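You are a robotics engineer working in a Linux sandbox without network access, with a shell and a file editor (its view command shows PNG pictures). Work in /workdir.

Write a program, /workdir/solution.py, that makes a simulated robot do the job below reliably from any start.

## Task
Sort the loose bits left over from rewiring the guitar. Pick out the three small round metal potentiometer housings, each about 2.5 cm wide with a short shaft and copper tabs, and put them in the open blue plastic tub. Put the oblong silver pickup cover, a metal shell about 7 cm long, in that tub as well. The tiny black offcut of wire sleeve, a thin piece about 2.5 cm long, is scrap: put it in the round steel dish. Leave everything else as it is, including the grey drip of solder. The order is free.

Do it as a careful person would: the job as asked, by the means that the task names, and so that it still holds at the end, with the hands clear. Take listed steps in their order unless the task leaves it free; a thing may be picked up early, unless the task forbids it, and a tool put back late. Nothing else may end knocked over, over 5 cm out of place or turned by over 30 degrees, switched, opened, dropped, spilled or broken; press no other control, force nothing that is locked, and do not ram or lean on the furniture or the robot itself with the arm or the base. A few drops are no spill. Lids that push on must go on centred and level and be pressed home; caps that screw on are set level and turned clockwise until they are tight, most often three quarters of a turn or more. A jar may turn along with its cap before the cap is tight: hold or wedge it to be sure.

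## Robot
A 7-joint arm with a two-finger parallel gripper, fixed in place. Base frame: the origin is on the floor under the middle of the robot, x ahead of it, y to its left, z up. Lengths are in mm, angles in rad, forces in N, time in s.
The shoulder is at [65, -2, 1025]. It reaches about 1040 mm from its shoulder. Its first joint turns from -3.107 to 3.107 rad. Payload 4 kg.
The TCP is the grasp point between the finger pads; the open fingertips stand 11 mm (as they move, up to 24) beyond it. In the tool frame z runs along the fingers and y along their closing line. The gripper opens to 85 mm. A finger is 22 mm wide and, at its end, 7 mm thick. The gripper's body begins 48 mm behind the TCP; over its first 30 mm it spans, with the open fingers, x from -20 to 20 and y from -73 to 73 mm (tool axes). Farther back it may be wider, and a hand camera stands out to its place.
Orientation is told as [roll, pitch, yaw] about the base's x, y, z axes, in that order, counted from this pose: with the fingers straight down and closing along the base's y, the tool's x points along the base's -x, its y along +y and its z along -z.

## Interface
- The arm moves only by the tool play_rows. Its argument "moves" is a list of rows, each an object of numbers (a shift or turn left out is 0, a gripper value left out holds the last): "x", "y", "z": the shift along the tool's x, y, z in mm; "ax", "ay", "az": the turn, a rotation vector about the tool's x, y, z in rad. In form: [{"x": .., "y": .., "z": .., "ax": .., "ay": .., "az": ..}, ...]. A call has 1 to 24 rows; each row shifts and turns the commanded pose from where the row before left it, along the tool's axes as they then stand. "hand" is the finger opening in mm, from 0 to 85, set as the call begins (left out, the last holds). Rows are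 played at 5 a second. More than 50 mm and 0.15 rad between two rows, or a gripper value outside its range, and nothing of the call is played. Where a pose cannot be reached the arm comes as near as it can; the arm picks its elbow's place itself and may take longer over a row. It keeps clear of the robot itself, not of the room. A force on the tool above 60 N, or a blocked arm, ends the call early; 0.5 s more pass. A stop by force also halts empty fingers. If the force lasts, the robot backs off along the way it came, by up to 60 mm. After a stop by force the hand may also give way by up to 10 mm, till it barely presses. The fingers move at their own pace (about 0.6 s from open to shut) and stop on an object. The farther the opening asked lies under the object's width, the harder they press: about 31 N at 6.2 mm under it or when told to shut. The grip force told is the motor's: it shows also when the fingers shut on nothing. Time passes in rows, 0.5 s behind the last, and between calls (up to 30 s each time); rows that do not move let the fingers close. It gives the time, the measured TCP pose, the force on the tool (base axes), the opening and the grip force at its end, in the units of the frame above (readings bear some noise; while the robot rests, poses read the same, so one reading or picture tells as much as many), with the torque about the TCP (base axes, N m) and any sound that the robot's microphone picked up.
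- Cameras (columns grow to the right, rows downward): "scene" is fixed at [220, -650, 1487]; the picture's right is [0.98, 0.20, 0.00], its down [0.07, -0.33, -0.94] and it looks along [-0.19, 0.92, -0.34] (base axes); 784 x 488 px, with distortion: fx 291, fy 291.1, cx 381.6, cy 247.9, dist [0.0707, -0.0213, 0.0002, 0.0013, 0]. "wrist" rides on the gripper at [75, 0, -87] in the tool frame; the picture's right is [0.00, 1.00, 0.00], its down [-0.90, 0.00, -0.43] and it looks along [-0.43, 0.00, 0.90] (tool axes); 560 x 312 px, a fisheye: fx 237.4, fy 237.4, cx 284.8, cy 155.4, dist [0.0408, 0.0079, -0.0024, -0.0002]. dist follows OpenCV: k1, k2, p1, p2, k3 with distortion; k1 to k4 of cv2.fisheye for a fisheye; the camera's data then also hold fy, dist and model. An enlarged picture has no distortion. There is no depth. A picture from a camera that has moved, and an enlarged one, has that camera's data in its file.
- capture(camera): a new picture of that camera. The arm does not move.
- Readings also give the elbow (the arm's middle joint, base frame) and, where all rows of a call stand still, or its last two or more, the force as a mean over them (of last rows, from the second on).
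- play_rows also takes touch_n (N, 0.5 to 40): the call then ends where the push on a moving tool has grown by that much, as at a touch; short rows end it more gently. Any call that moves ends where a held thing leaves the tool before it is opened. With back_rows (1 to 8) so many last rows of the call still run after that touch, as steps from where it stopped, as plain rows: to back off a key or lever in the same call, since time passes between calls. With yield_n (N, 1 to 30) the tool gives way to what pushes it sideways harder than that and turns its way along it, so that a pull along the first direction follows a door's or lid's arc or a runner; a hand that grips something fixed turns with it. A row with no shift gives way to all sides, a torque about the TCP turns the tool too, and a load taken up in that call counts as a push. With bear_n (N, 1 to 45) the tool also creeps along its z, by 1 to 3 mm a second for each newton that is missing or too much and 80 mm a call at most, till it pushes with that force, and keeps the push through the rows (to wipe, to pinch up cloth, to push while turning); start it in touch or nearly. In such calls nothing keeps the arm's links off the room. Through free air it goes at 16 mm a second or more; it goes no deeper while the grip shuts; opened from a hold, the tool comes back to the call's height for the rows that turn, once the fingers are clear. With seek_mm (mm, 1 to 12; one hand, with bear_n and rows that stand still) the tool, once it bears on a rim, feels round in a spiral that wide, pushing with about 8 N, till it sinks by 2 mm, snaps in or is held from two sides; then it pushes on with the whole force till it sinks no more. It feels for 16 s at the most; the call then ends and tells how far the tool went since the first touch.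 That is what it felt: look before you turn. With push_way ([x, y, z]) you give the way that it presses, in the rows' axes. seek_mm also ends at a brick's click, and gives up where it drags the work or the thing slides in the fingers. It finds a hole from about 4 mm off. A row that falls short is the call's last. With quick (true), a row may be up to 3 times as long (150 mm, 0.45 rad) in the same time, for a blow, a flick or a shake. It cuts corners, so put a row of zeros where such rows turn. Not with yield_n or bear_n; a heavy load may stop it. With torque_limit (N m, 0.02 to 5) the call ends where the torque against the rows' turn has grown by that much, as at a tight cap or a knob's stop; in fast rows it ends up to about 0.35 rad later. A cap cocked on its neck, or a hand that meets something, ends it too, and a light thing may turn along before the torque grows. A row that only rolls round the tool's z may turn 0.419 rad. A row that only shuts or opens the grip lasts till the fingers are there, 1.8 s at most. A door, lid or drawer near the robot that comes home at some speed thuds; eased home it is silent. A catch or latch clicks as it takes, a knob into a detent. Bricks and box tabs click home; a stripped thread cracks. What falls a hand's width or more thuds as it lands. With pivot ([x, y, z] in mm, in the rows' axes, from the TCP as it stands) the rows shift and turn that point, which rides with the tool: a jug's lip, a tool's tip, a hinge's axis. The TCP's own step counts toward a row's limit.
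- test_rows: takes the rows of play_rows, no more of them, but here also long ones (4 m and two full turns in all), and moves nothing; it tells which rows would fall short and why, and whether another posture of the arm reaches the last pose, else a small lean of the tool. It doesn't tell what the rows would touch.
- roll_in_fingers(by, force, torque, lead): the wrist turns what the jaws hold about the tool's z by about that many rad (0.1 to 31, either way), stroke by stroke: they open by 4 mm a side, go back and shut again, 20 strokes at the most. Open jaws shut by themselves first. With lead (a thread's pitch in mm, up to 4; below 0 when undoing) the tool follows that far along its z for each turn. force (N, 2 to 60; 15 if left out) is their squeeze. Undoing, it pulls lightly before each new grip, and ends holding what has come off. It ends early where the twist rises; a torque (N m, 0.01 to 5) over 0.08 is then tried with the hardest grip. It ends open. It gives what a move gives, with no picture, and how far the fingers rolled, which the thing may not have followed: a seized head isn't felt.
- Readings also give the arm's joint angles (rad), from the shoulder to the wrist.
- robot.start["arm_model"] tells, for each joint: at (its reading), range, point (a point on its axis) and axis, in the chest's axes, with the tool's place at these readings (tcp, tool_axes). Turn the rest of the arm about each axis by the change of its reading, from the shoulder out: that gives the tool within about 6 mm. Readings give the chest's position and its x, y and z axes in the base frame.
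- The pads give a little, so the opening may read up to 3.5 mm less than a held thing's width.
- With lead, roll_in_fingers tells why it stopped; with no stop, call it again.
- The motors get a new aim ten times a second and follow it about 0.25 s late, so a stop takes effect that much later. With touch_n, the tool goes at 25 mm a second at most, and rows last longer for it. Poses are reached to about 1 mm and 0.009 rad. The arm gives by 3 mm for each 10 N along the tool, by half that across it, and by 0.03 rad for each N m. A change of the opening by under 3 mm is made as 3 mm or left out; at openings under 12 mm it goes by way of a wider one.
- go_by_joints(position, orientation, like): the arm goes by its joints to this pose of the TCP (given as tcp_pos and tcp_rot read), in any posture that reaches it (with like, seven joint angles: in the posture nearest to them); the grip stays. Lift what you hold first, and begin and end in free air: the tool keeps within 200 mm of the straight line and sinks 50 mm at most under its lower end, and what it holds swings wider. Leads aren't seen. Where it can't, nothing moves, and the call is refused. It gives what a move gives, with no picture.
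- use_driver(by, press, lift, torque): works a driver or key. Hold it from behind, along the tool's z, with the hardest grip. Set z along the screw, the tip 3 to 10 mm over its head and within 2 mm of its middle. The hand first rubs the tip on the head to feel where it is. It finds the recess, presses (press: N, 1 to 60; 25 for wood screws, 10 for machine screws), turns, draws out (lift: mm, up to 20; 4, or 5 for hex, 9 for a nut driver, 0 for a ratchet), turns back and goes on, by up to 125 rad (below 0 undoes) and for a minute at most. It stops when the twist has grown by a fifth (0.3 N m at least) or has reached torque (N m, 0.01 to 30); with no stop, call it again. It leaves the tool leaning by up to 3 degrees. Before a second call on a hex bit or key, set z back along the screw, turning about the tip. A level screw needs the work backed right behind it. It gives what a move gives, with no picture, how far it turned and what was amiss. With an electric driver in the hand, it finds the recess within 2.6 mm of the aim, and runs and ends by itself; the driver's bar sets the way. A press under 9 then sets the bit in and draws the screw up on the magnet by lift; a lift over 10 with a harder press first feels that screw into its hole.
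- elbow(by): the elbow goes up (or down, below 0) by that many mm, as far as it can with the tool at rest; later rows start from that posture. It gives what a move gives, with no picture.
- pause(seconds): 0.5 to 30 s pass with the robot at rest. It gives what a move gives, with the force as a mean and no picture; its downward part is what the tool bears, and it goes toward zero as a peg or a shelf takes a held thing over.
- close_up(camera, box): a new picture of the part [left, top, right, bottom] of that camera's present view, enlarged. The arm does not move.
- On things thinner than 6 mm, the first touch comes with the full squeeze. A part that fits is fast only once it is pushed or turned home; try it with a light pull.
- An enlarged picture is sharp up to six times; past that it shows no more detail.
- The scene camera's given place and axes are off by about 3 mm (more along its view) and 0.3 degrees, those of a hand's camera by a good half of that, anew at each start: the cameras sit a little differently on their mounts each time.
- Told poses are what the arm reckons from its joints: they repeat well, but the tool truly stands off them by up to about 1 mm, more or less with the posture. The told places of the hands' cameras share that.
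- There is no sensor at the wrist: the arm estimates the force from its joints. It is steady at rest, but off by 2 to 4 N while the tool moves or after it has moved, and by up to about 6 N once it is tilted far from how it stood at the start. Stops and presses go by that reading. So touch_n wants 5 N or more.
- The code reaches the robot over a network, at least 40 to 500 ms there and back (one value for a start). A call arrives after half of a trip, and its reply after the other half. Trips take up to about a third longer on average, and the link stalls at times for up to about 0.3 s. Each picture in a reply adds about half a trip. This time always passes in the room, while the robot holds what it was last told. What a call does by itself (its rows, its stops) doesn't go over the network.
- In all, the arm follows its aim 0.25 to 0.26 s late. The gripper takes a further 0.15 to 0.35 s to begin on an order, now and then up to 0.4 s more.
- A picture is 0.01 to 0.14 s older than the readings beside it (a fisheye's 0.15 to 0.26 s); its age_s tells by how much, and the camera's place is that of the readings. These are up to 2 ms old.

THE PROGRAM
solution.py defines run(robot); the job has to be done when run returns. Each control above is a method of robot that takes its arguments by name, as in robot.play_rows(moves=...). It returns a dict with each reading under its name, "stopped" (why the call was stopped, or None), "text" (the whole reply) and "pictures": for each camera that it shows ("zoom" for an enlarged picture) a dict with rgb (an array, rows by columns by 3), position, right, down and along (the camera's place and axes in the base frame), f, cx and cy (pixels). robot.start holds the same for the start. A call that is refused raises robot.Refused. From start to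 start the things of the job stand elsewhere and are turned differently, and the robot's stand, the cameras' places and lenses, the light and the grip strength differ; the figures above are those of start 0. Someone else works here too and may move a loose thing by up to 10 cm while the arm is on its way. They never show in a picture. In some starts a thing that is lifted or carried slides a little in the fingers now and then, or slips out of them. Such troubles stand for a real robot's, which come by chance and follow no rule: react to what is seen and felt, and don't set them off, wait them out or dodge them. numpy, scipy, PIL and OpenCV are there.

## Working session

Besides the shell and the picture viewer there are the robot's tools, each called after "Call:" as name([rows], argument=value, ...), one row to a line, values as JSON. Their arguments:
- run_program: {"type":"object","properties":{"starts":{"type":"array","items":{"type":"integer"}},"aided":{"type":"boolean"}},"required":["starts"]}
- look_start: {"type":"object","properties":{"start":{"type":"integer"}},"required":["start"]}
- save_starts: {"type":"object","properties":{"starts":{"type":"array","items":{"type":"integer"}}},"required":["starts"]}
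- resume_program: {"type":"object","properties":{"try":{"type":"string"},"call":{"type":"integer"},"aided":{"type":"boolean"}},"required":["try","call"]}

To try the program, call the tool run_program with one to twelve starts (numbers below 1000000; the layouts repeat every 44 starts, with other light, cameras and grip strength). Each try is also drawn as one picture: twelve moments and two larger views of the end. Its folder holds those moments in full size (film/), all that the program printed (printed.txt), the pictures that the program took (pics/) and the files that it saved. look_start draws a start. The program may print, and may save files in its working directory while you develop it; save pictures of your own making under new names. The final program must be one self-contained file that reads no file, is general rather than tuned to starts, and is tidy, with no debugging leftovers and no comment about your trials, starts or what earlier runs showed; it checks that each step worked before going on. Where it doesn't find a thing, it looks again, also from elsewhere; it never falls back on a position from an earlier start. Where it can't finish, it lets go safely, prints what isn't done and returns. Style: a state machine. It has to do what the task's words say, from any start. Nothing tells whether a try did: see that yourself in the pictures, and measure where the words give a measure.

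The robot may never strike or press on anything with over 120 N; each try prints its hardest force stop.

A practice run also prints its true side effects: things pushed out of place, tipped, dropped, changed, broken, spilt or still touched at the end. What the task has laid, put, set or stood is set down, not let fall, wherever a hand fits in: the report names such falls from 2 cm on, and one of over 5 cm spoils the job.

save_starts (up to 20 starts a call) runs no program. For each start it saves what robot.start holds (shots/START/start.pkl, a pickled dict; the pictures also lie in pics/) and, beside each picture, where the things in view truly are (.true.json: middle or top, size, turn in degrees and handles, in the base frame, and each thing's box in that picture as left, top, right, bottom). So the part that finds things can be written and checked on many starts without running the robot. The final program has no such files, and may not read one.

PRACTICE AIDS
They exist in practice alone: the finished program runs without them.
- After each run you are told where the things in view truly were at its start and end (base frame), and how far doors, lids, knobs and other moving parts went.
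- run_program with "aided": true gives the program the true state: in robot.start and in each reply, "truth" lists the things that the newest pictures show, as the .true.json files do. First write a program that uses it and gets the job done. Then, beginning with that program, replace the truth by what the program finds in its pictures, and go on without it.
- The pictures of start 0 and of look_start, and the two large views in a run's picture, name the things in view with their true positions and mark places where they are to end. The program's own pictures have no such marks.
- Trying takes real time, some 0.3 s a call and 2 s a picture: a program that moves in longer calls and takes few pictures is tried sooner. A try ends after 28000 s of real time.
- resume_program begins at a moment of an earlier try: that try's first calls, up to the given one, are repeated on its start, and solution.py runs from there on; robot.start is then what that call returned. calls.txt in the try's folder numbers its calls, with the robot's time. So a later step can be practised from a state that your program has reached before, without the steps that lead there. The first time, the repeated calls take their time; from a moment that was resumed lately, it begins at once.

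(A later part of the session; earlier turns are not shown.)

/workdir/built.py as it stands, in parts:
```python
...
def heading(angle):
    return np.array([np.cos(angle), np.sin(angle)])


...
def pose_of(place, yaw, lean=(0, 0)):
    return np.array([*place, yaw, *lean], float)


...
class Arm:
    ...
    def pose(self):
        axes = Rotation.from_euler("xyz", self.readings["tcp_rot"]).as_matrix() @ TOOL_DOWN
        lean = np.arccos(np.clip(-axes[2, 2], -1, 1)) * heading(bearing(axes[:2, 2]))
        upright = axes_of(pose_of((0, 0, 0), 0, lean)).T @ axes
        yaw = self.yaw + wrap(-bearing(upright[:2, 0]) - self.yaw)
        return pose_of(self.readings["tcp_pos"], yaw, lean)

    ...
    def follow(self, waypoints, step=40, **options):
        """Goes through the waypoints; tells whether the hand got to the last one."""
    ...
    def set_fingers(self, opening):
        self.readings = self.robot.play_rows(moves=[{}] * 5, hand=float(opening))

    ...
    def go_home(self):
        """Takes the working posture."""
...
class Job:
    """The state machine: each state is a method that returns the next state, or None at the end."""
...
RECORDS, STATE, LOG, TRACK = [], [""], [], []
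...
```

```bash
cd /workdir && cat > stubA.py <<'EOF'


def run(robot):
    job = Job(robot)
    arm = job.arm
    arm.set_fingers(20)
    azimuth = arm.azimuth(arm.pose[:2])
    print("start r az", round(np.linalg.norm(arm.pose[:2]-arm.shoulder[:2])), round(azimuth,2), np.round(arm.readings["joint angles"],2), arm.readings["elbow"])
    if azimuth > 0.7:
        ok = arm.follow([pose_of((*(arm.shoulder[:2] + 190 * heading(a)), 1100), min(arm.yaw, a - 0.8))
                         for a in np.linspace(azimuth, 0.3, 4)])
        print(ok, np.round(arm.readings["joint angles"],2), arm.readings["elbow"])
    print(arm.go_home(), LOG)
EOF
cat built.py stubA.py > solution.py; ls runs | tail -30; cat t15.py
```

```text
014_start7
015_start28
015_start30
015_start31
015_start32
016_start30
016_start31
016_start33
016_start70
017_start190757
017_start239211
017_start240118
017_start2659
017_start302072
017_start310730
017_start417188
017_start641436
017_start7757
023_start1027
023_start20
023_start239211
023_start279388
023_start353167
023_start612397
023_start641436
023_start699385
023_start7
023_start704897
023_start804253
023_start830401
import pickle,glob,numpy as np,json
rows=[]
for f in glob.glob('shots/*/start.pkl'):
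    n=int(f.split('/')[1]); s=pickle.load(open(f,'rb')); p=np.array(s['tcp_pos'])
    T={}
    for c in ('scene','wrist'):
        t=json.load(open(f'shots/{n}/pics/000_{c}.true.json'))
        t=t if isinstance(t,list) else t.get('things',t)
        for x in t: T[x['name']]=x
    d=np.array(T['steel parts dish']['centre'][:2]) if 'steel parts dish' in T else np.array(T['parts tub']['centre'][:2])-[-20,270]
    sh=np.array([65,-2]); lead=d+[-189,29]
    az=np.arctan2(*(p[:2]-sh)[::-1]); r=np.linalg.norm(p[:2]-sh)
    l=lead-sh; side=np.cos(az)*l[1]-np.sin(az)*l[0]; along=np.cos(az)*l[0]+np.sin(az)*l[1]
    rows.append((round(side),n,n%44,p.round().tolist(),np.round(s['tcp_rot'],1).tolist(),round(az,2),round(r),round(along),d.tolist(),T.get('extension socket',{}).get('centre',[0,0])[:2]-d,s['elbow']))
rows.sort(key=lambda r:r[0])
print(len(rows))
for r in rows[:32]: print(*r)
a=np.array([[*r[3],r[5],r[6]] for r in rows]); print(a.min(0),a.max(0)); print({tuple(r[8]) for r in rows})
```

Call:
run_program(starts=[704897,830401,612397,1027,279388,353167,804253,699385,20,239211], aided=true)

```text
start 704897: the program ran to its end; ended at 14 s after 3 calls; force stops 0; side effects: none; picture: runs/024_start704897/film.png
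truly, at the start (base frame, mm): spare pot middle [690.0, 179.0, 770.0], turned -75.0 degrees; parts tub middle [330.0, 520.0, 782.0], turned -90.0 degrees; spare pot middle [662.0, 226.0, 770.0], turned 9.0 degrees; spare pot middle [509.0, 244.0, 770.0], turned -89.0 degrees; pickup cover middle [600.0, 250.0, 767.0], turned -100.0 degrees; sleeve offcut middle [703.0, 103.0, 762.0], turned 66.0 degrees; steel parts dish middle [350.0, 250.0, 781.0], turned 180.0 degrees; extension lead middle [155.0, 258.0, 1497.0]
truly, at the end (base frame, mm): spare pot middle [690.0, 179.0, 770.0], turned -75.0 degrees; parts tub middle [330.0, 520.0, 782.0], turned -90.0 degrees; spare pot middle [662.0, 226.0, 770.0], turned 9.0 degrees; spare pot middle [509.0, 244.0, 770.0], turned -89.0 degrees; pickup cover middle [600.0, 250.0, 767.0], turned -100.0 degrees; sleeve offcut middle [703.0, 103.0, 762.0], turned 66.0 degrees; steel parts dish middle [350.0, 250.0, 781.0], turned 180.0 degrees; dry tip sponge middle [464.0, 12.0, 811.0], turned 169.0 degrees; extension socket middle [363.0, 65.0, 783.0], turned -6.0 degrees; soldering iron plug middle [359.0, 20.0, 783.0], turned -6.0 degrees; soldering iron middle [447.0, -78.0, 835.0], turned -11.0 degrees; soldering stand middle [449.0, -64.0, 804.0], turned 169.0 degrees; soldering iron cord middle [498.0, -52.0, 767.0]; marker pen cap middle [284.0, -81.0, 767.0], turned -172.0 degrees; angled jack plug middle [443.0, 376.0, 766.0], turned 85.0 degrees; drill chuck middle [768.0, 317.0, 958.0], turned to 0.0 degrees (shut 0.0, open 360.0)
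truly, parts that move: drill chuck turns from 0 (shut) to 360 (open) degrees: 0 at the start, 0 to 0 on the way, 0 at the end
start r az 358 1.34 [ 1.33  0.11 -0.    1.59  0.    1.44  1.81] [75.9, 43.0, 1442.9]
True [ 1.05 -0.37  0.46  1.94  0.16  1.54  2.02] [-8.9, -133.0, 1418.0]
True []

start 830401: the program ran to its end; ended at 14 s after 3 calls; force stops 0; side effects: none; picture: runs/024_start830401/film.png
truly, at the start (base frame, mm): spare pot middle [706.0, 366.0, 770.0], turned 44.0 degrees; parts tub middle [330.0, 620.0, 782.0], turned -90.0 degrees; spare pot middle [457.0, 298.0, 770.0], turned 15.0 degrees; spare pot middle [769.0, 313.0, 770.0], turned 21.0 degrees; pickup cover middle [686.0, 216.0, 767.0], turned 70.0 degrees; steel parts dish middle [350.0, 350.0, 781.0], turned 180.0 degrees; extension lead middle [162.0, 375.0, 1498.0]; extension socket middle [368.0, 165.0, 784.0], turned -8.0 degrees
truly, at the end (base frame, mm): spare pot middle [706.0, 366.0, 770.0], turned 44.0 degrees; parts tub middle [330.0, 620.0, 782.0], turned -90.0 degrees; spare pot middle [457.0, 298.0, 770.0], turned 15.0 degrees; spare pot middle [769.0, 313.0, 770.0], turned 21.0 degrees; pickup cover middle [686.0, 216.0, 767.0], turned 70.0 degrees; sleeve offcut middle [862.0, 301.0, 762.0], turned -96.0 degrees; steel parts dish middle [350.0, 350.0, 781.0], turned 180.0 degrees; soldering iron middle [447.0, 22.0, 835.0], turned -11.0 degrees; dry tip sponge middle [464.0, 111.0, 811.0], turned 169.0 degrees; soldering stand middle [449.0, 36.0, 804.0], turned 169.0 degrees; soldering iron plug middle [355.0, 121.0, 783.0], turned -9.0 degrees; extension socket middle [363.0, 166.0, 783.0], turned -9.0 degrees; soldering iron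 cord middle [497.0, 48.0, 767.0]; marker pen cap middle [284.0, 19.0, 767.0], turned -172.0 degrees; wiring jig middle [640.0, -160.0, 777.0], turned 180.0 degrees
start r az 359 1.37 [ 1.37  0.11  0.    1.57 -0.    1.46  1.77] [75.0, 45.0, 1442.9]
True [ 1.08 -0.38  0.47  1.94  0.17  1.54  2.  ] [-7.0, -137.0, 1417.1]
True []

start 612397: the program ran to its end; ended at 14 s after 3 calls; force stops 0; side effects: none; picture: runs/024_start612397/film.png
truly, at the start (base frame, mm): spare pot middle [656.0, 129.0, 770.0], turned 154.0 degrees; parts tub middle [330.0, 570.0, 782.0], turned -90.0 degrees; spare pot middle [458.0, 301.0, 770.0], turned 151.0 degrees; spare pot middle [522.0, 269.0, 770.0], turned -134.0 degrees; pickup cover middle [628.0, 291.0, 767.0], turned 5.0 degrees; sleeve offcut middle [873.0, 187.0, 762.0], turned -146.0 degrees; steel parts dish middle [350.0, 300.0, 781.0], turned 180.0 degrees; fourth string tuning peg middle [287.0, 721.0, 810.0], turned to 0.0 degrees (shut 0.0, open 360.0); angled jack plug middle [443.0, 426.0, 766.0], turned 85.0 degrees; fifth string tuning peg middle [327.0, 721.0, 808.0], turned to 0.0 degrees (shut 0.0, open 360.0); sixth string tuning peg middle [367.0, 721.0, 807.0], turned to 0.0 degrees (shut 0.0, open 360.0)
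truly, at the end (base frame, mm): spare pot middle [656.0, 129.0, 770.0], turned 154.0 degrees; parts tub middle [330.0, 570.0, 782.0], turned -90.0 degrees; spare pot middle [458.0, 301.0, 770.0], turned 151.0 degrees; spare pot middle [522.0, 269.0, 770.0], turned -134.0 degrees; pickup cover middle [628.0, 291.0, 767.0], turned 5.0 degrees; sleeve offcut middle [873.0, 187.0, 762.0], turned -146.0 degrees; steel parts dish middle [350.0, 300.0, 781.0], turned 180.0 degrees; dry tip sponge middle [464.0, 61.0, 811.0], turned 169.0 degrees; soldering iron middle [447.0, -28.0, 835.0], turned -11.0 degrees; extension socket middle [358.0, 117.0, 783.0], turned -7.0 degrees; soldering iron plug middle [353.0, 72.0, 783.0], turned -7.0 degrees; soldering stand middle [449.0, -14.0, 804.0], turned 169.0 degrees; soldering iron cord middle [497.0, -2.0, 767.0]; marker pen cap middle [284.0, -31.0, 767.0], turned -172.0 degrees; marker pen middle [290.0, -77.0, 766.0], turned -172.0 degrees; drill chuck middle [768.0, 367.0, 958.0], turned to 0.0 degrees (shut 0.0, open 360.0)
truly, parts that move: fourth string tuning peg turns from 0 (shut) to 360 (open) degrees: 0 at the start, 0 to 0 on the way, 0 at the end; fifth string tuning peg turns from 0 (shut) to 360 (open) degrees: 0 at the start, 0 to 0 on the way, 0 at the end; sixth string tuning peg turns from 0 (shut) to 360 (open) degrees: 0 at the start, 0 to 0 on the way, 0 at the end; drill chuck turns from 0 (shut) to 360 (open) degrees: 0 at the start, 0 to 0 on the way, 0 at the end
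start r az 442 1.35 [ 1.28  0.33 -0.09  1.43  0.03  1.39  1.77] [104.1, 126.9, 1423.9]
True [ 0.95 -0.35  0.4   1.94  0.14  1.54  2.06] [-17.9, -119.9, 1419.9]
True []

start 1027: the program ran to its end; ended at 14 s after 3 calls; force stops 0; side effects: none; picture: runs/024_start1027/film.png
truly, at the start (base frame, mm): spare pot middle [775.0, 143.0, 770.0], turned 17.0 degrees; parts tub middle [380.0, 520.0, 782.0], turned -90.0 degrees; spare pot middle [760.0, 207.0, 770.0], turned 111.0 degrees; spare pot middle [536.0, 273.0, 770.0], turned -82.0 degrees; pickup cover middle [712.0, 140.0, 767.0], turned 102.0 degrees; sleeve offcut middle [753.0, -21.0, 762.0], turned 107.0 degrees; steel parts dish middle [400.0, 250.0, 781.0], turned 180.0 degrees; fourth string tuning peg middle [336.0, 671.0, 810.0], turned to 0.0 degrees (shut 0.0, open 360.0); angled jack plug middle [493.0, 376.0, 766.0], turned 85.0 degrees; fifth string tuning peg middle [376.0, 671.0, 808.0], turned to 0.0 degrees (shut 0.0, open 360.0); sixth string tuning peg middle [416.0, 672.0, 807.0], turned to 0.0 degrees (shut 0.0, open 360.0); extension lead middle [220.0, 279.0, 1498.0]; small pick bag middle [553.0, 478.0, 769.0], turned 175.0 degrees
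truly, at the end (base frame, mm): spare pot middle [775.0, 143.0, 770.0], turned 17.0 degrees; parts tub middle [380.0, 520.0, 782.0], turned -90.0 degrees; spare pot middle [760.0, 207.0, 770.0], turned 111.0 degrees; spare pot middle [536.0, 273.0, 770.0], turned -82.0 degrees; pickup cover middle [712.0, 140.0, 767.0], turned 102.0 degrees; sleeve offcut middle [753.0, -21.0, 762.0], turned 107.0 degrees; steel parts dish middle [400.0, 250.0, 781.0], turned 180.0 degrees; dry tip sponge middle [514.0, 12.0, 811.0], turned 169.0 degrees; extension socket middle [409.0, 67.0, 783.0], turned -7.0 degrees; soldering iron plug middle [404.0, 22.0, 783.0], turned -7.0 degrees; soldering iron switch middle [492.0, -103.0, 846.0], slid to 0.0 (shut 0.0, open 8.0); soldering iron middle [497.0, -78.0, 835.0], turned -11.0 degrees; soldering stand middle [499.0, -64.0, 804.0], turned 169.0 degrees; soldering iron cord middle [547.0, -52.0, 767.0]; marker pen cap middle [334.0, -81.0, 767.0], turned -172.0 degrees; marker pen middle [340.0, -127.0, 766.0], turned -172.0 degrees
truly, parts that move: fourth string tuning peg turns from 0 (shut) to 360 (open) degrees: 0 at the start, 0 to 0 on the way, 0 at the end; fifth string tuning peg turns from 0 (shut) to 360 (open) degrees: 0 at the start, 0 to 0 on the way, 0 at the end; sixth string tuning peg turns from 0 (shut) to 360 (open) degrees: 0 at the start, 0 to 0 on the way, 0 at the end; soldering iron switch slides from 0 (shut) to 8 (open) mm: 0 at the start, 0 to 0 on the way, 0 at the end
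start r az 431 1.14 [ 1.12  0.29 -0.02  1.43  0.    1.42  2.  ] [117.0, 107.0, 1428.0]
True [ 0.86 -0.34  0.35  1.94  0.12  1.52  2.11] [-25.9, -107.9, 1421.9]
True []

start 279388: the program ran to its end; ended at 14 s after 3 calls; force stops 0; side effects: none; picture: runs/024_start279388/film.png
truly, at the start (base frame, mm): spare pot middle [547.0, 248.0, 770.0], turned -63.0 degrees; parts tub middle [330.0, 520.0, 782.0], turned -90.0 degrees; spare pot middle [636.0, 218.0, 770.0], turned 140.0 degrees; spare pot middle [656.0, 106.0, 770.0], turned -99.0 degrees; pickup cover middle [711.0, 185.0, 767.0], turned 132.0 degrees; sleeve offcut middle [613.0, 192.0, 762.0], turned -134.0 degrees; steel parts dish middle [350.0, 250.0, 781.0], turned 180.0 degrees; fourth string tuning peg middle [287.0, 671.0, 810.0], turned to 0.0 degrees (shut 0.0, open 360.0); fifth string tuning peg middle [327.0, 671.0, 808.0], turned to 0.0 degrees (shut 0.0, open 360.0); angled jack plug middle [443.0, 376.0, 766.0], turned 85.0 degrees; sixth string tuning peg middle [367.0, 671.0, 807.0], turned to 0.0 degrees (shut 0.0, open 360.0); small pick bag middle [503.0, 478.0, 769.0], turned 175.0 degrees; third string tuning peg middle [283.0, 772.0, 810.0], turned to -0.0 degrees (shut 0.0, open 360.0)
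truly, at the end (base frame, mm): spare pot middle [547.0, 248.0, 770.0], turned -63.0 degrees; parts tub middle [330.0, 520.0, 782.0], turned -90.0 degrees; spare pot middle [636.0, 218.0, 770.0], turned 140.0 degrees; spare pot middle [656.0, 106.0, 770.0], turned -99.0 degrees; pickup cover middle [711.0, 185.0, 767.0], turned 132.0 degrees; sleeve offcut middle [613.0, 192.0, 762.0], turned -134.0 degrees; steel parts dish middle [350.0, 250.0, 781.0], turned 180.0 degrees; dry tip sponge middle [464.0, 11.0, 811.0], turned 169.0 degrees; extension socket middle [366.0, 65.0, 783.0], turned -8.0 degrees; soldering iron plug middle [360.0, 21.0, 783.0], turned -8.0 degrees; soldering iron middle [446.0, -78.0, 835.0], turned -11.0 degrees; soldering stand middle [449.0, -64.0, 804.0], turned 169.0 degrees; soldering iron cord middle [497.0, -52.0, 767.0]; marker pen cap middle [284.0, -81.0, 767.0], turned -172.0 degrees; angled jack plug middle [443.0, 376.0, 766.0], turned 85.0 degrees; drill chuck middle [768.0, 317.0, 958.0], turned to 0.0 degrees (shut 0.0, open 360.0)
truly, parts that move: fourth string tuning peg turns from 0 (shut) to 360 (open) degrees: 0 at the start, 0 to 0 on the way, 0 at the end; fifth string tuning peg turns from 0 (shut) to 360 (open) degrees: 0 at the start, 0 to 0 on the way, 0 at the end; sixth string tuning peg turns from 0 (shut) to 360 (open) degrees: 0 at the start, 0 to 0 on the way, 0 at the end; third string tuning peg turns from 0 (shut) to 360 (open) degrees: -0 at the start, -0 to -0 on the way, -0 at the end; drill chuck turns from 0 (shut) to 360 (open) degrees: 0 at the start, 0 to 0 on the way, 0 at the end
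start r az 437 1.24 [ 1.22  0.31 -0.03  1.46  0.01  1.37  1.89] [109.0, 119.0, 1425.1]
True [ 0.93 -0.35  0.4   1.94  0.13  1.53  2.08] [-20.9, -117.9, 1419.8]
True []

start 353167: the program ran to its end; ended at 15 s after 3 calls; force stops 0; side effects: none; picture: runs/024_start353167/film.png
truly, at the start (base frame, mm): spare pot middle [549.0, 271.0, 770.0], turned -97.0 degrees; parts tub middle [380.0, 520.0, 782.0], turned -90.0 degrees; spare pot middle [702.0, 167.0, 770.0], turned 109.0 degrees; spare pot middle [701.0, 260.0, 770.0], turned 166.0 degrees; pickup cover middle [787.0, 160.0, 767.0], turned -74.0 degrees; steel parts dish middle [400.0, 250.0, 781.0], turned 180.0 degrees; angled jack plug middle [493.0, 376.0, 766.0], turned 85.0 degrees; fourth string tuning peg middle [337.0, 671.0, 810.0], turned to 0.0 degrees (shut 0.0, open 360.0); fifth string tuning peg middle [377.0, 671.0, 808.0], turned to 0.0 degrees (shut 0.0, open 360.0); sixth string tuning peg middle [417.0, 671.0, 807.0], turned to 0.0 degrees (shut 0.0, open 360.0); small pick bag middle [553.0, 478.0, 769.0], turned 175.0 degrees; extension socket middle [418.0, 65.0, 783.0], turned -10.0 degrees; guitar lead middle [597.0, 483.0, 764.0]
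truly, at the end (base frame, mm): spare pot middle [549.0, 271.0, 770.0], turned -97.0 degrees; parts tub middle [380.0, 520.0, 782.0], turned -90.0 degrees; spare pot middle [702.0, 167.0, 770.0], turned 109.0 degrees; spare pot middle [701.0, 260.0, 770.0], turned 166.0 degrees; pickup cover middle [787.0, 160.0, 767.0], turned -74.0 degrees; steel parts dish middle [400.0, 250.0, 781.0], turned 180.0 degrees; dry tip sponge middle [514.0, 11.0, 811.0], turned 169.0 degrees; extension socket middle [412.0, 66.0, 783.0], turned -7.0 degrees; soldering iron plug middle [406.0, 21.0, 783.0], turned -7.0 degrees; soldering iron middle [496.0, -78.0, 835.0], turned -11.0 degrees; soldering stand middle [499.0, -64.0, 804.0], turned 169.0 degrees; soldering iron cord middle [547.0, -52.0, 767.0]; marker pen cap middle [334.0, -81.0, 767.0], turned -172.0 degrees; marker pen middle [340.0, -127.0, 766.0], turned -172.0 degrees; angled jack plug middle [493.0, 376.0, 766.0], turned 85.0 degrees; drill chuck middle [818.0, 316.0, 958.0], turned to 0.0 degrees (shut 0.0, open 360.0)
truly, parts that move: fourth string tuning peg turns from 0 (shut) to 360 (open) degrees: 0 at the start, 0 to 0 on the way, 0 at the end; fifth string tuning peg turns from 0 (shut) to 360 (open) degrees: 0 at the start, 0 to 0 on the way, 0 at the end; sixth string tuning peg turns from 0 (shut) to 360 (open) degrees: 0 at the start, 0 to 0 on the way, 0 at the end; drill chuck turns from 0 (shut) to 360 (open) degrees: 0 at the start, 0 to 0 on the way, 0 at the end
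start r az 427 1.07 [ 1.05  0.31 -0.01  1.56  0.    1.27  2.08] [127.9, 108.0, 1426.0]
True [ 0.8  -0.33  0.32  1.93  0.1   1.53  2.14] [-30.1, -101.1, 1422.9]
True []

start 804253: the program ran to its end; ended at 15 s after 3 calls; force stops 0; side effects: none; picture: runs/024_start804253/film.png
truly, at the start (base frame, mm): spare pot middle [530.0, 360.0, 770.0], turned 180.0 degrees; parts tub middle [330.0, 620.0, 782.0], turned -90.0 degrees; spare pot middle [736.0, 346.0, 770.0], turned 165.0 degrees; spare pot middle [741.0, 282.0, 770.0], turned 164.0 degrees; pickup cover middle [680.0, 178.0, 767.0], turned 132.0 degrees; sleeve offcut middle [788.0, 220.0, 762.0], turned 56.0 degrees; steel parts dish middle [350.0, 350.0, 781.0], turned 180.0 degrees; extension lead middle [176.0, 370.0, 1495.0]; extension socket middle [368.0, 165.0, 783.0], turned -10.0 degrees; soldering iron plug middle [360.0, 120.0, 783.0], turned -10.0 degrees
truly, at the end (base frame, mm): spare pot middle [530.0, 360.0, 770.0], turned 180.0 degrees; parts tub middle [330.0, 620.0, 782.0], turned -90.0 degrees; spare pot middle [736.0, 346.0, 770.0], turned 165.0 degrees; spare pot middle [741.0, 282.0, 770.0], turned 164.0 degrees; pickup cover middle [680.0, 178.0, 767.0], turned 132.0 degrees; sleeve offcut middle [788.0, 220.0, 762.0], turned 56.0 degrees; steel parts dish middle [350.0, 350.0, 781.0], turned 180.0 degrees; soldering iron middle [447.0, 22.0, 835.0], turned -11.0 degrees; dry tip sponge middle [464.0, 111.0, 811.0], turned 169.0 degrees; soldering stand middle [449.0, 36.0, 804.0], turned 169.0 degrees; soldering iron plug middle [360.0, 120.0, 783.0], turned -10.0 degrees; extension socket middle [368.0, 165.0, 783.0], turned -10.0 degrees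; soldering iron cord middle [497.0, 48.0, 767.0]; marker pen cap middle [284.0, 19.0, 767.0], turned -172.0 degrees; marker pen middle [290.0, -27.0, 766.0], turned -172.0 degrees; wiring jig middle [640.0, -160.0, 777.0], turned 180.0 degrees
start r az 355 1.29 [ 1.28  0.1  -0.    1.6   0.    1.44  1.86] [78.0, 40.0, 1442.9]
True [ 1.   -0.36  0.44  1.94  0.15  1.54  2.05] [-14.0, -128.1, 1418.9]
True []

start 699385: the program ran to its end; ended at 14 s after 3 calls; force stops 0; side effects: none; picture: runs/024_start699385/film.png
truly, at the start (base frame, mm): spare pot middle [656.0, 129.0, 770.0], turned 155.0 degrees; parts tub middle [330.0, 570.0, 782.0], turned -90.0 degrees; spare pot middle [458.0, 301.0, 770.0], turned 151.0 degrees; spare pot middle [522.0, 269.0, 770.0], turned -133.0 degrees; pickup cover middle [628.0, 291.0, 767.0], turned 5.0 degrees; steel parts dish middle [350.0, 300.0, 781.0], turned 180.0 degrees; angled jack plug middle [443.0, 426.0, 766.0], turned 85.0 degrees; extension socket middle [368.0, 115.0, 783.0], turned -10.0 degrees; fourth string tuning peg middle [286.0, 721.0, 810.0], turned to 0.0 degrees (shut 0.0, open 360.0); fifth string tuning peg middle [326.0, 721.0, 808.0], turned to 0.0 degrees (shut 0.0, open 360.0); small pick bag middle [503.0, 528.0, 769.0], turned 175.0 degrees; extension lead middle [180.0, 306.0, 1494.0]; soldering iron plug middle [360.0, 71.0, 783.0], turned -10.0 degrees
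truly, at the end (base frame, mm): spare pot middle [656.0, 129.0, 770.0], turned 155.0 degrees; parts tub middle [330.0, 570.0, 782.0], turned -90.0 degrees; spare pot middle [458.0, 301.0, 770.0], turned 151.0 degrees; spare pot middle [522.0, 269.0, 770.0], turned -133.0 degrees; pickup cover middle [628.0, 291.0, 767.0], turned 5.0 degrees; steel parts dish middle [350.0, 300.0, 781.0], turned 180.0 degrees; dry tip sponge middle [464.0, 62.0, 811.0], turned 169.0 degrees; soldering iron middle [447.0, -28.0, 835.0], turned -11.0 degrees; extension socket middle [362.0, 117.0, 783.0], turned -7.0 degrees; soldering iron plug middle [357.0, 72.0, 783.0], turned -7.0 degrees; soldering stand middle [449.0, -14.0, 804.0], turned 169.0 degrees; soldering iron cord middle [498.0, -2.0, 767.0]; marker pen cap middle [284.0, -31.0, 767.0], turned -172.0 degrees; marker pen middle [290.0, -77.0, 766.0], turned -172.0 degrees; drill chuck middle [768.0, 367.0, 958.0], turned to 0.0 degrees (shut 0.0, open 360.0); angled jack plug middle [443.0, 426.0, 766.0], turned 85.0 degrees
truly, parts that move: fourth string tuning peg turns from 0 (shut) to 360 (open) degrees: 0 at the start, 0 to 0 on the way, 0 at the end; fifth string tuning peg turns from 0 (shut) to 360 (open) degrees: 0 at the start, 0 to 0 on the way, 0 at the end; drill chuck turns from 0 (shut) to 360 (open) degrees: 0 at the start, 0 to 0 on the way, 0 at the end
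start r az 411 1.2 [ 1.19  0.25 -0.01  1.53  0.    1.37  1.94] [103.1, 93.0, 1433.0]
True [ 0.92 -0.35  0.39  1.94  0.13  1.53  2.08] [-22.1, -117.0, 1421.0]
True []

start 20: the program ran to its end; ended at 15 s after 3 calls; force stops 0; side effects: none; picture: runs/024_start20/film.png
truly, at the start (base frame, mm): spare pot middle [804.0, 278.0, 770.0], turned -49.0 degrees; parts tub middle [380.0, 570.0, 782.0], turned -90.0 degrees; spare pot middle [690.0, 304.0, 770.0], turned 111.0 degrees; spare pot middle [708.0, 165.0, 770.0], turned -12.0 degrees; pickup cover middle [617.0, 282.0, 767.0], turned 33.0 degrees; steel parts dish middle [400.0, 300.0, 781.0], turned 180.0 degrees; angled jack plug middle [493.0, 426.0, 766.0], turned 85.0 degrees; extension socket middle [418.0, 115.0, 783.0], turned -10.0 degrees; small pick bag middle [553.0, 528.0, 769.0], turned 175.0 degrees; soldering iron plug middle [410.0, 70.0, 783.0], turned -10.0 degrees; fourth string tuning peg middle [337.0, 721.0, 810.0], turned to 0.0 degrees (shut 0.0, open 360.0); fifth string tuning peg middle [377.0, 721.0, 808.0], turned to 0.0 degrees (shut 0.0, open 360.0); sixth string tuning peg middle [417.0, 721.0, 807.0], turned to 0.0 degrees (shut 0.0, open 360.0); guitar lead middle [597.0, 533.0, 764.0]; dry tip sponge middle [514.0, 61.0, 811.0], turned 169.0 degrees
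truly, at the end (base frame, mm): spare pot middle [804.0, 278.0, 770.0], turned -49.0 degrees; parts tub middle [380.0, 570.0, 782.0], turned -90.0 degrees; spare pot middle [690.0, 304.0, 770.0], turned 111.0 degrees; spare pot middle [708.0, 165.0, 770.0], turned -12.0 degrees; pickup cover middle [617.0, 282.0, 767.0], turned 33.0 degrees; sleeve offcut middle [982.0, 280.0, 762.0], turned 56.0 degrees; steel parts dish middle [400.0, 300.0, 781.0], turned 180.0 degrees; dry tip sponge middle [514.0, 61.0, 811.0], turned 169.0 degrees; soldering iron middle [497.0, -28.0, 835.0], turned -11.0 degrees; extension socket middle [409.0, 116.0, 783.0], turned -8.0 degrees; soldering iron plug middle [403.0, 71.0, 783.0], turned -8.0 degrees; soldering stand middle [499.0, -14.0, 804.0], turned 169.0 degrees; soldering iron cord middle [547.0, -2.0, 767.0]; marker pen cap middle [334.0, -31.0, 767.0], turned -172.0 degrees; marker pen middle [340.0, -77.0, 766.0], turned -172.0 degrees; angled jack plug middle [493.0, 426.0, 766.0], turned 85.0 degrees
truly, parts that move: fourth string tuning peg turns from 0 (shut) to 360 (open) degrees: 0 at the start, 0 to 0 on the way, 0 at the end; fifth string tuning peg turns from 0 (shut) to 360 (open) degrees: 0 at the start, 0 to 0 on the way, 0 at the end; sixth string tuning peg turns from 0 (shut) to 360 (open) degrees: 0 at the start, 0 to 0 on the way, 0 at the end
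start r az 442 1.01 [1.   0.34 0.   1.52 0.   1.28 2.14] [140.0, 116.0, 1421.0]
True [ 0.76 -0.33  0.3   1.93  0.1   1.52  2.15] [-33.1, -97.0, 1423.1]
True []

start 239211: the program ran to its end; ended at 15 s after 3 calls; force stops 0; side effects: none; picture: runs/024_start239211/film.png
truly, at the start (base frame, mm): spare pot middle [505.0, 345.0, 770.0], turned 49.0 degrees; parts tub middle [330.0, 620.0, 782.0], turned -90.0 degrees; spare pot middle [578.0, 335.0, 770.0], turned 86.0 degrees; spare pot middle [713.0, 329.0, 770.0], turned 35.0 degrees; pickup cover middle [637.0, 348.0, 767.0], turned -85.0 degrees; steel parts dish middle [350.0, 350.0, 781.0], turned 180.0 degrees; angled jack plug middle [443.0, 476.0, 766.0], turned 85.0 degrees; extension socket middle [368.0, 165.0, 783.0], turned -10.0 degrees; soldering iron plug middle [360.0, 120.0, 783.0], turned -10.0 degrees; dry tip sponge middle [464.0, 111.0, 811.0], turned 169.0 degrees; small pick bag middle [503.0, 578.0, 769.0], turned 175.0 degrees; extension lead middle [190.0, 355.0, 1494.0]
truly, at the end (base frame, mm): spare pot middle [505.0, 345.0, 770.0], turned 49.0 degrees; parts tub middle [330.0, 620.0, 782.0], turned -90.0 degrees; spare pot middle [578.0, 335.0, 770.0], turned 86.0 degrees; spare pot middle [713.0, 329.0, 770.0], turned 35.0 degrees; pickup cover middle [637.0, 348.0, 767.0], turned -85.0 degrees; steel parts dish middle [350.0, 350.0, 781.0], turned 180.0 degrees; soldering iron middle [447.0, 22.0, 835.0], turned -11.0 degrees; dry tip sponge middle [464.0, 111.0, 811.0], turned 169.0 degrees; soldering stand middle [449.0, 36.0, 804.0], turned 169.0 degrees; soldering iron plug middle [339.0, 120.0, 783.0], turned -6.0 degrees; soldering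 iron cord middle [496.0, 48.0, 767.0]; extension socket middle [343.0, 165.0, 783.0], turned -6.0 degrees; marker pen cap middle [284.0, 19.0, 767.0], turned -172.0 degrees; marker pen middle [290.0, -27.0, 766.0], turned -172.0 degrees; wiring jig middle [640.0, -160.0, 777.0], turned 180.0 degrees
start r az 430 1.11 [ 1.1   0.3  -0.02  1.49  0.01  1.36  2.02] [120.9, 107.0, 1426.9]
True [ 0.84 -0.34  0.34  1.93  0.11  1.53  2.13] [-28.0, -105.0, 1423.0]
True []
```

```bash
cd /workdir && cat > stubC.py <<'EOF'


def run(robot):
    job = Job(robot)
    arm = job.arm
    azimuth = arm.azimuth(arm.pose[:2])
    r0 = np.linalg.norm(arm.pose[:2]-arm.shoulder[:2])
    print("start r az", round(r0), round(azimuth,2))
    def at(r, a, yaw):
        return pose_of((*(arm.shoulder[:2] + r * heading(a)), 1100), yaw)
    if azimuth > 0.7:
        ok = arm.follow([at(r0 - 70, azimuth, azimuth - 2.1), at(190, azimuth, azimuth - 2.1)] + [at(190, a, min(0, a - 0.8))
                         for a in np.linspace(azimuth, 0.3, 4)])
        print(ok)
    print(arm.go_home(), LOG)
EOF
cat built.py stubC.py > solution.py; python3 t15.py | cut -c1-150
```

```text
112
-33 704897 17 [143.0, 348.0, 1094.0] [0.0, 0.0, 0.0] 1.35 358 295 [350.0, 250.0] [-350. -250.] [75.9, 43.0, 1442.9]
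-26 830401 33 [130.0, 353.0, 1098.0] [-0.0, 0.0, -0.0] 1.39 361 392 [350.0, 350.0] [  18. -185.] [75.0, 45.0, 1442.9]
-24 612397 5 [158.0, 431.0, 1056.0] [0.0, 0.0, 0.0] 1.36 443 344 [350.0, 300.0] [-350. -300.] [103.8, 126.8, 1423.0]
-23 168532 12 [160.0, 431.0, 1081.0] [0.0, 0.0, -0.0] 1.36 443 344 [350.0, 300.0] [-350. -300.] [92.1, 125.9, 1425.1]
-20 1027 15 [240.0, 392.0, 1070.0] [0.0, 0.0, 0.0] 1.15 431 316 [400.0, 250.0] [-400. -250.] [117.0, 107.0, 1428.0]
-19 248280 32 [180.0, 423.0, 1072.0] [0.0, 0.0, -0.0] 1.31 440 296 [350.0, 250.0] [-350. -250.] [99.9, 121.8, 1425.1]
-17 0 0 [251.0, 410.0, 1054.0] [0.0, 0.0, 0.0] 1.15 453 316 [400.0, 250.0] [-400. -250.] [129.0, 126.1, 1419.9]
-15 321231 31 [169.0, 428.0, 1037.0] [0.0, 0.0, 0.0] 1.33 442 344 [350.0, 300.0] [-350. -300.] [109.1, 128.1, 1422.9]
-4 279388 32 [200.0, 414.0, 1054.0] [0.0, 0.0, 0.0] 1.26 437 297 [350.0, 250.0] [-350. -250.] [109.0, 119.0, 1425.1]
4 353167 23 [267.0, 374.0, 1023.0] [0.0, 0.0, -0.0] 1.08 427 317 [400.0, 250.0] [  18. -185.] [127.9, 108.0, 1426.0]
8 804253 21 [159.0, 341.0, 1092.0] [0.0, 0.0, 0.0] 1.3 356 393 [350.0, 350.0] [  18. -185.] [78.0, 40.0, 1442.9]
9 5033 17 [218.0, 404.0, 1065.0] [0.0, 0.0, -0.0] 1.21 434 297 [350.0, 250.0] [-350. -250.] [111.1, 113.0, 1427.0]
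11 868753 17 [220.0, 404.0, 1037.0] [-0.0, -0.0, -0.0] 1.21 434 297 [350.0, 250.0] [-350. -250.] [114.0, 119.0, 1424.9]
14 1001 33 [164.0, 339.0, 1121.0] [0.0, 0.0, -0.0] 1.29 355 393 [350.0, 350.0] [  18. -185.] [77.1, 37.1, 1444.0]
16 19 19 [196.0, 321.0, 1101.0] [0.0, 0.0, 0.0] 1.19 348 296 [350.0, 250.0] [  18. -185.] [78.9, 31.1, 1444.1]
25 699385 5 [208.0, 383.0, 1060.0] [0.0, 0.0, -0.0] 1.22 411 344 [350.0, 300.0] [  18. -185.] [103.1, 93.0, 1433.0]
25 3 3 [199.0, 415.0, 1051.0] [0.0, 0.0, 0.0] 1.26 437 392 [350.0, 350.0] [  17. -185.] [109.0, 119.9, 1425.0]
41 4005 1 [259.0, 380.0, 1067.0] [-0.0, 0.0, 0.0] 1.1 428 294 [350.0, 250.0] [  18. -185.] [123.9, 100.9, 1427.7]
45 519652 12 [239.0, 393.0, 1036.0] [0.0, 0.0, 0.0] 1.16 431 342 [350.0, 300.0] [  18. -185.] [116.9, 114.0, 1425.7]
49 20 20 [296.0, 374.0, 1021.0] [0.0, -0.0, -0.0] 1.02 441 358 [400.0, 300.0] [  18. -185.] [140.0, 116.0, 1421.0]
58 547680 12 [242.0, 363.0, 1030.0] [0.0, 0.0, -0.0] 1.12 406 340 [350.0, 300.0] [  18. -185.] [112.1, 92.0, 1432.0]
61 32 32 [282.0, 363.0, 1102.0] [0.0, 0.0, 0.0] 1.03 425 291 [350.0, 250.0] [-350. -250.] [122.2, 93.0, 1431.0]
63 24650 10 [258.0, 381.0, 1034.0] [0.0, 0.0, 0.0] 1.1 429 339 [350.0, 300.0] [  18. -185.] [124.0, 108.9, 1426.1]
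66 272184 0 [330.0, 319.0, 1042.0] [0.0, 0.0, 0.0] 0.88 417 310 [400.0, 250.0] [  18. -185.] [138.0, 84.0, 1430.0]
71 4016 12 [258.0, 360.0, 1118.0] [0.0, 0.0, 0.0] 1.08 410 337 [350.0, 300.0] [  18. -185.] [109.0, 83.0, 1434.0]
71 7 7 [257.0, 357.0, 1079.0] [0.0, 0.0, 0.0] 1.08 407 337 [350.0, 300.0] [  18. -185.] [114.9, 80.0, 1434.0]
76 31593 1 [300.0, 349.0, 1103.0] [0.0, 0.0, -0.0] 0.98 422 287 [350.0, 250.0] [  18. -185.] [121.0, 91.2, 1430.9]
76 592036 16 [253.0, 279.0, 1118.0] [0.0, 0.0, 0.0] 0.98 338 287 [350.0, 250.0] [  18. -185.] [79.0, 16.9, 1445.1]
77 239211 27 [250.0, 386.0, 1051.0] [0.0, 0.0, 0.0] 1.13 430 385 [350.0, 350.0] [  18. -185.] [120.9, 107.0, 1426.9]
79 641436 4 [233.0, 296.0, 1114.0] [0.0, 0.0, 0.0] 1.06 342 336 [350.0, 300.0] [  18. -185.] [80.1, 21.8, 1445.2]
98 450313 17 [323.0, 326.0, 1092.0] [0.0, 0.0, -0.0] 0.9 418 280 [350.0, 250.0] [  18. -185.] [136.9, 75.9, 1431.9]
103 362171 7 [299.0, 350.0, 1036.0] [0.0, 0.0, 0.0] 0.98 422 329 [350.0, 300.0] [  18. -185.] [135.0, 94.0, 1428.0]
[ 1.300e+02 -1.750e+02  1.018e+03 -4.500e-01  3.380e+02] [ 538.    431.   1126.      1.39  500.  ]
{(350.0, 350.0), (350.0, 250.0), (400.0, 350.0), (400.0, 250.0), (350.0, 300.0), (400.0, 300.0)}
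```

Call:
run_program(starts=[239211,804253,704897,612397,20,1027], aided=true)

```text
start 239211: the program ran to its end; ended at 16 s after 3 calls; force stops 0; side effects: none; picture: runs/025_start239211/film.png
truly, at the start (base frame, mm): spare pot middle [505.0, 345.0, 770.0], turned 49.0 degrees; parts tub middle [330.0, 620.0, 782.0], turned -90.0 degrees; spare pot middle [578.0, 335.0, 770.0], turned 86.0 degrees; spare pot middle [713.0, 329.0, 770.0], turned 35.0 degrees; pickup cover middle [637.0, 348.0, 767.0], turned -85.0 degrees; steel parts dish middle [350.0, 350.0, 781.0], turned 180.0 degrees; angled jack plug middle [443.0, 476.0, 766.0], turned 85.0 degrees; extension socket middle [368.0, 165.0, 783.0], turned -10.0 degrees; soldering iron plug middle [360.0, 120.0, 783.0], turned -10.0 degrees; dry tip sponge middle [464.0, 111.0, 811.0], turned 169.0 degrees; small pick bag middle [503.0, 578.0, 769.0], turned 175.0 degrees; extension lead middle [190.0, 355.0, 1494.0]
truly, at the end (base frame, mm): spare pot middle [505.0, 345.0, 770.0], turned 49.0 degrees; parts tub middle [330.0, 620.0, 782.0], turned -90.0 degrees; spare pot middle [578.0, 335.0, 770.0], turned 86.0 degrees; spare pot middle [713.0, 329.0, 770.0], turned 35.0 degrees; pickup cover middle [637.0, 348.0, 767.0], turned -85.0 degrees; steel parts dish middle [350.0, 350.0, 781.0], turned 180.0 degrees; soldering iron middle [447.0, 22.0, 835.0], turned -11.0 degrees; dry tip sponge middle [464.0, 111.0, 811.0], turned 169.0 degrees; soldering stand middle [449.0, 36.0, 804.0], turned 169.0 degrees; soldering iron plug middle [352.0, 123.0, 783.0], turned -7.0 degrees; extension socket middle [358.0, 168.0, 783.0], turned -7.0 degrees; soldering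 iron cord middle [497.0, 48.0, 767.0]; marker pen cap middle [284.0, 19.0, 767.0], turned -172.0 degrees; marker pen middle [290.0, -27.0, 766.0], turned -172.0 degrees; wiring jig middle [640.0, -160.0, 777.0], turned 180.0 degrees
start r az 430 1.11
True
True []

start 804253: the program ran to its end; ended at 15 s after 3 calls; force stops 0; side effects: none; picture: runs/025_start804253/film.png
truly, at the start (base frame, mm): spare pot middle [530.0, 360.0, 770.0], turned 180.0 degrees; parts tub middle [330.0, 620.0, 782.0], turned -90.0 degrees; spare pot middle [736.0, 346.0, 770.0], turned 165.0 degrees; spare pot middle [741.0, 282.0, 770.0], turned 164.0 degrees; pickup cover middle [680.0, 178.0, 767.0], turned 132.0 degrees; sleeve offcut middle [788.0, 220.0, 762.0], turned 56.0 degrees; steel parts dish middle [350.0, 350.0, 781.0], turned 180.0 degrees; extension lead middle [176.0, 370.0, 1495.0]; extension socket middle [368.0, 165.0, 783.0], turned -10.0 degrees; soldering iron plug middle [360.0, 120.0, 783.0], turned -10.0 degrees
truly, at the end (base frame, mm): spare pot middle [530.0, 360.0, 770.0], turned 180.0 degrees; parts tub middle [330.0, 620.0, 782.0], turned -90.0 degrees; spare pot middle [736.0, 346.0, 770.0], turned 165.0 degrees; spare pot middle [741.0, 282.0, 770.0], turned 164.0 degrees; pickup cover middle [680.0, 178.0, 767.0], turned 132.0 degrees; sleeve offcut middle [788.0, 220.0, 762.0], turned 56.0 degrees; steel parts dish middle [350.0, 350.0, 781.0], turned 180.0 degrees; soldering iron middle [447.0, 22.0, 835.0], turned -11.0 degrees; dry tip sponge middle [464.0, 111.0, 811.0], turned 169.0 degrees; soldering stand middle [449.0, 36.0, 804.0], turned 169.0 degrees; soldering iron plug middle [360.0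, 120.0, 783.0], turned -10.0 degrees; extension socket middle [368.0, 165.0, 783.0], turned -10.0 degrees; soldering iron cord middle [497.0, 48.0, 767.0]; marker pen cap middle [284.0, 19.0, 767.0], turned -172.0 degrees; marker pen middle [290.0, -27.0, 766.0], turned -172.0 degrees; wiring jig middle [640.0, -160.0, 777.0], turned 180.0 degrees
start r az 355 1.29
True
True []

start 704897: the program ran to its end; ended at 14 s after 3 calls; force stops 0; side effects: extension cord was pushed out of place; extension cord is still touched; picture: runs/025_start704897/film.png
truly, at the start (base frame, mm): spare pot middle [690.0, 179.0, 770.0], turned -75.0 degrees; parts tub middle [330.0, 520.0, 782.0], turned -90.0 degrees; spare pot middle [662.0, 226.0, 770.0], turned 9.0 degrees; spare pot middle [509.0, 244.0, 770.0], turned -89.0 degrees; pickup cover middle [600.0, 250.0, 767.0], turned -100.0 degrees; sleeve offcut middle [703.0, 103.0, 762.0], turned 66.0 degrees; steel parts dish middle [350.0, 250.0, 781.0], turned 180.0 degrees; extension lead middle [155.0, 258.0, 1497.0]
truly, at the end (base frame, mm): spare pot middle [690.0, 179.0, 770.0], turned -75.0 degrees; parts tub middle [330.0, 520.0, 782.0], turned -90.0 degrees; spare pot middle [662.0, 226.0, 770.0], turned 9.0 degrees; spare pot middle [509.0, 244.0, 770.0], turned -89.0 degrees; pickup cover middle [600.0, 250.0, 767.0], turned -100.0 degrees; sleeve offcut middle [703.0, 103.0, 762.0], turned 66.0 degrees; steel parts dish middle [350.0, 250.0, 781.0], turned 180.0 degrees; dry tip sponge middle [464.0, 12.0, 811.0], turned 169.0 degrees; extension socket middle [395.0, 55.0, 783.0], turned -30.0 degrees; soldering iron plug middle [373.0, 15.0, 784.0], turned -30.0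 degrees; soldering iron middle [447.0, -78.0, 835.0], turned -11.0 degrees; soldering stand middle [449.0, -64.0, 804.0], turned 169.0 degrees; soldering iron cord middle [496.0, -52.0, 768.0]; marker pen cap middle [284.0, -81.0, 767.0], turned -172.0 degrees; angled jack plug middle [443.0, 376.0, 766.0], turned 85.0 degrees; drill chuck middle [768.0, 317.0, 958.0], turned to 0.0 degrees (shut 0.0, open 360.0)
truly, parts that move: drill chuck turns from 0 (shut) to 360 (open) degrees: 0 at the start, 0 to 0 on the way, 0 at the end
start r az 358 1.34
True
True []

start 612397: the program ran to its end; ended at 15 s after 3 calls; force stops 0; side effects: extension cord was pushed out of place; extension cord is still touched; picture: runs/025_start612397/film.png
truly, at the start (base frame, mm): spare pot middle [656.0, 129.0, 770.0], turned 154.0 degrees; parts tub middle [330.0, 570.0, 782.0], turned -90.0 degrees; spare pot middle [458.0, 301.0, 770.0], turned 151.0 degrees; spare pot middle [522.0, 269.0, 770.0], turned -134.0 degrees; pickup cover middle [628.0, 291.0, 767.0], turned 5.0 degrees; sleeve offcut middle [873.0, 187.0, 762.0], turned -146.0 degrees; steel parts dish middle [350.0, 300.0, 781.0], turned 180.0 degrees; fourth string tuning peg middle [287.0, 721.0, 810.0], turned to 0.0 degrees (shut 0.0, open 360.0); angled jack plug middle [443.0, 426.0, 766.0], turned 85.0 degrees; fifth string tuning peg middle [327.0, 721.0, 808.0], turned to 0.0 degrees (shut 0.0, open 360.0); sixth string tuning peg middle [367.0, 721.0, 807.0], turned to 0.0 degrees (shut 0.0, open 360.0)
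truly, at the end (base frame, mm): spare pot middle [656.0, 129.0, 770.0], turned 154.0 degrees; parts tub middle [330.0, 570.0, 782.0], turned -90.0 degrees; spare pot middle [458.0, 301.0, 770.0], turned 151.0 degrees; spare pot middle [522.0, 269.0, 770.0], turned -134.0 degrees; pickup cover middle [628.0, 291.0, 767.0], turned 5.0 degrees; sleeve offcut middle [873.0, 187.0, 762.0], turned -146.0 degrees; steel parts dish middle [350.0, 300.0, 781.0], turned 180.0 degrees; dry tip sponge middle [464.0, 61.0, 811.0], turned 169.0 degrees; soldering iron middle [447.0, -28.0, 835.0], turned -11.0 degrees; extension socket middle [412.0, 100.0, 783.0], turned -32.0 degrees; soldering iron plug middle [388.0, 62.0, 784.0], turned -32.0 degrees; soldering stand middle [449.0, -14.0, 804.0], turned 169.0 degrees; soldering iron cord middle [496.0, -2.0, 768.0]; marker pen cap middle [284.0, -31.0, 767.0], turned -172.0 degrees; marker pen middle [290.0, -77.0, 766.0], turned -172.0 degrees; drill chuck middle [768.0, 367.0, 958.0], turned to 0.0 degrees (shut 0.0, open 360.0)
truly, parts that move: fourth string tuning peg turns from 0 (shut) to 360 (open) degrees: 0 at the start, 0 to 0 on the way, 0 at the end; fifth string tuning peg turns from 0 (shut) to 360 (open) degrees: 0 at the start, 0 to 0 on the way, 0 at the end; sixth string tuning peg turns from 0 (shut) to 360 (open) degrees: 0 at the start, 0 to 0 on the way, 0 at the end; drill chuck turns from 0 (shut) to 360 (open) degrees: 0 at the start, 0 to 0 on the way, 0 at the end
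start r az 442 1.35
True
True []

start 20: the program ran to its end; ended at 15 s after 3 calls; force stops 0; side effects: none; picture: runs/025_start20/film.png
truly, at the start (base frame, mm): spare pot middle [804.0, 278.0, 770.0], turned -49.0 degrees; parts tub middle [380.0, 570.0, 782.0], turned -90.0 degrees; spare pot middle [690.0, 304.0, 770.0], turned 111.0 degrees; spare pot middle [708.0, 165.0, 770.0], turned -12.0 degrees; pickup cover middle [617.0, 282.0, 767.0], turned 33.0 degrees; steel parts dish middle [400.0, 300.0, 781.0], turned 180.0 degrees; angled jack plug middle [493.0, 426.0, 766.0], turned 85.0 degrees; extension socket middle [418.0, 115.0, 783.0], turned -10.0 degrees; small pick bag middle [553.0, 528.0, 769.0], turned 175.0 degrees; soldering iron plug middle [410.0, 70.0, 783.0], turned -10.0 degrees; fourth string tuning peg middle [337.0, 721.0, 810.0], turned to 0.0 degrees (shut 0.0, open 360.0); fifth string tuning peg middle [377.0, 721.0, 808.0], turned to 0.0 degrees (shut 0.0, open 360.0); sixth string tuning peg middle [417.0, 721.0, 807.0], turned to 0.0 degrees (shut 0.0, open 360.0); guitar lead middle [597.0, 533.0, 764.0]; dry tip sponge middle [514.0, 61.0, 811.0], turned 169.0 degrees
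truly, at the end (base frame, mm): spare pot middle [804.0, 278.0, 770.0], turned -49.0 degrees; parts tub middle [380.0, 570.0, 782.0], turned -90.0 degrees; spare pot middle [690.0, 304.0, 770.0], turned 111.0 degrees; spare pot middle [708.0, 165.0, 770.0], turned -12.0 degrees; pickup cover middle [617.0, 282.0, 767.0], turned 33.0 degrees; steel parts dish middle [400.0, 300.0, 781.0], turned 180.0 degrees; dry tip sponge middle [514.0, 61.0, 811.0], turned 169.0 degrees; soldering iron middle [497.0, -28.0, 835.0], turned -11.0 degrees; extension socket middle [410.0, 116.0, 783.0], turned -9.0 degrees; soldering iron plug middle [403.0, 72.0, 783.0], turned -9.0 degrees; soldering stand middle [499.0, -14.0, 804.0], turned 169.0 degrees; soldering iron cord middle [547.0, -2.0, 767.0]; marker pen cap middle [334.0, -31.0, 767.0], turned -172.0 degrees; marker pen middle [340.0, -77.0, 766.0], turned -172.0 degrees; angled jack plug middle [493.0, 426.0, 766.0], turned 85.0 degrees
truly, parts that move: fourth string tuning peg turns from 0 (shut) to 360 (open) degrees: 0 at the start, 0 to 0 on the way, 0 at the end; fifth string tuning peg turns from 0 (shut) to 360 (open) degrees: 0 at the start, 0 to 0 on the way, 0 at the end; sixth string tuning peg turns from 0 (shut) to 360 (open) degrees: 0 at the start, 0 to 0 on the way, 0 at the end
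start r az 442 1.01
True
True []

start 1027: the program ran to its end; ended at 15 s after 3 calls; force stops 0; side effects: extension cord was pushed out of place; extension cord is still touched; picture: runs/025_start1027/film.png
truly, at the start (base frame, mm): spare pot middle [775.0, 143.0, 770.0], turned 17.0 degrees; parts tub middle [380.0, 520.0, 782.0], turned -90.0 degrees; spare pot middle [760.0, 207.0, 770.0], turned 111.0 degrees; spare pot middle [536.0, 273.0, 770.0], turned -82.0 degrees; pickup cover middle [712.0, 140.0, 767.0], turned 102.0 degrees; sleeve offcut middle [753.0, -21.0, 762.0], turned 107.0 degrees; steel parts dish middle [400.0, 250.0, 781.0], turned 180.0 degrees; fourth string tuning peg middle [336.0, 671.0, 810.0], turned to 0.0 degrees (shut 0.0, open 360.0); angled jack plug middle [493.0, 376.0, 766.0], turned 85.0 degrees; fifth string tuning peg middle [376.0, 671.0, 808.0], turned to 0.0 degrees (shut 0.0, open 360.0); sixth string tuning peg middle [416.0, 672.0, 807.0], turned to 0.0 degrees (shut 0.0, open 360.0); extension lead middle [220.0, 279.0, 1498.0]; small pick bag middle [553.0, 478.0, 769.0], turned 175.0 degrees
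truly, at the end (base frame, mm): spare pot middle [775.0, 143.0, 770.0], turned 17.0 degrees; parts tub middle [380.0, 520.0, 782.0], turned -90.0 degrees; spare pot middle [760.0, 207.0, 770.0], turned 111.0 degrees; spare pot middle [536.0, 273.0, 770.0], turned -82.0 degrees; pickup cover middle [712.0, 140.0, 767.0], turned 102.0 degrees; sleeve offcut middle [753.0, -21.0, 762.0], turned 107.0 degrees; steel parts dish middle [400.0, 250.0, 781.0], turned 180.0 degrees; dry tip sponge middle [514.0, 12.0, 811.0], turned 169.0 degrees; extension socket middle [439.0, 57.0, 785.0], turned -27.0 degrees; soldering iron plug middle [420.0, 17.0, 785.0], turned -27.0 degrees; soldering iron switch middle [492.0, -103.0, 846.0], slid to 0.0 (shut 0.0, open 8.0); soldering iron middle [497.0, -78.0, 835.0], turned -11.0 degrees; soldering stand middle [499.0, -64.0, 804.0], turned 169.0 degrees; soldering iron cord middle [546.0, -52.0, 768.0]; marker pen cap middle [334.0, -81.0, 767.0], turned -172.0 degrees; marker pen middle [340.0, -127.0, 766.0], turned -172.0 degrees
truly, parts that move: fourth string tuning peg turns from 0 (shut) to 360 (open) degrees: 0 at the start, 0 to 0 on the way, 0 at the end; fifth string tuning peg turns from 0 (shut) to 360 (open) degrees: 0 at the start, 0 to 0 on the way, 0 at the end; sixth string tuning peg turns from 0 (shut) to 360 (open) degrees: 0 at the start, 0 to 0 on the way, 0 at the end; soldering iron switch slides from 0 (shut) to 8 (open) mm: 0 at the start, 0 to 0 on the way, 0 at the end
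start r az 431 1.14
True
True []
```

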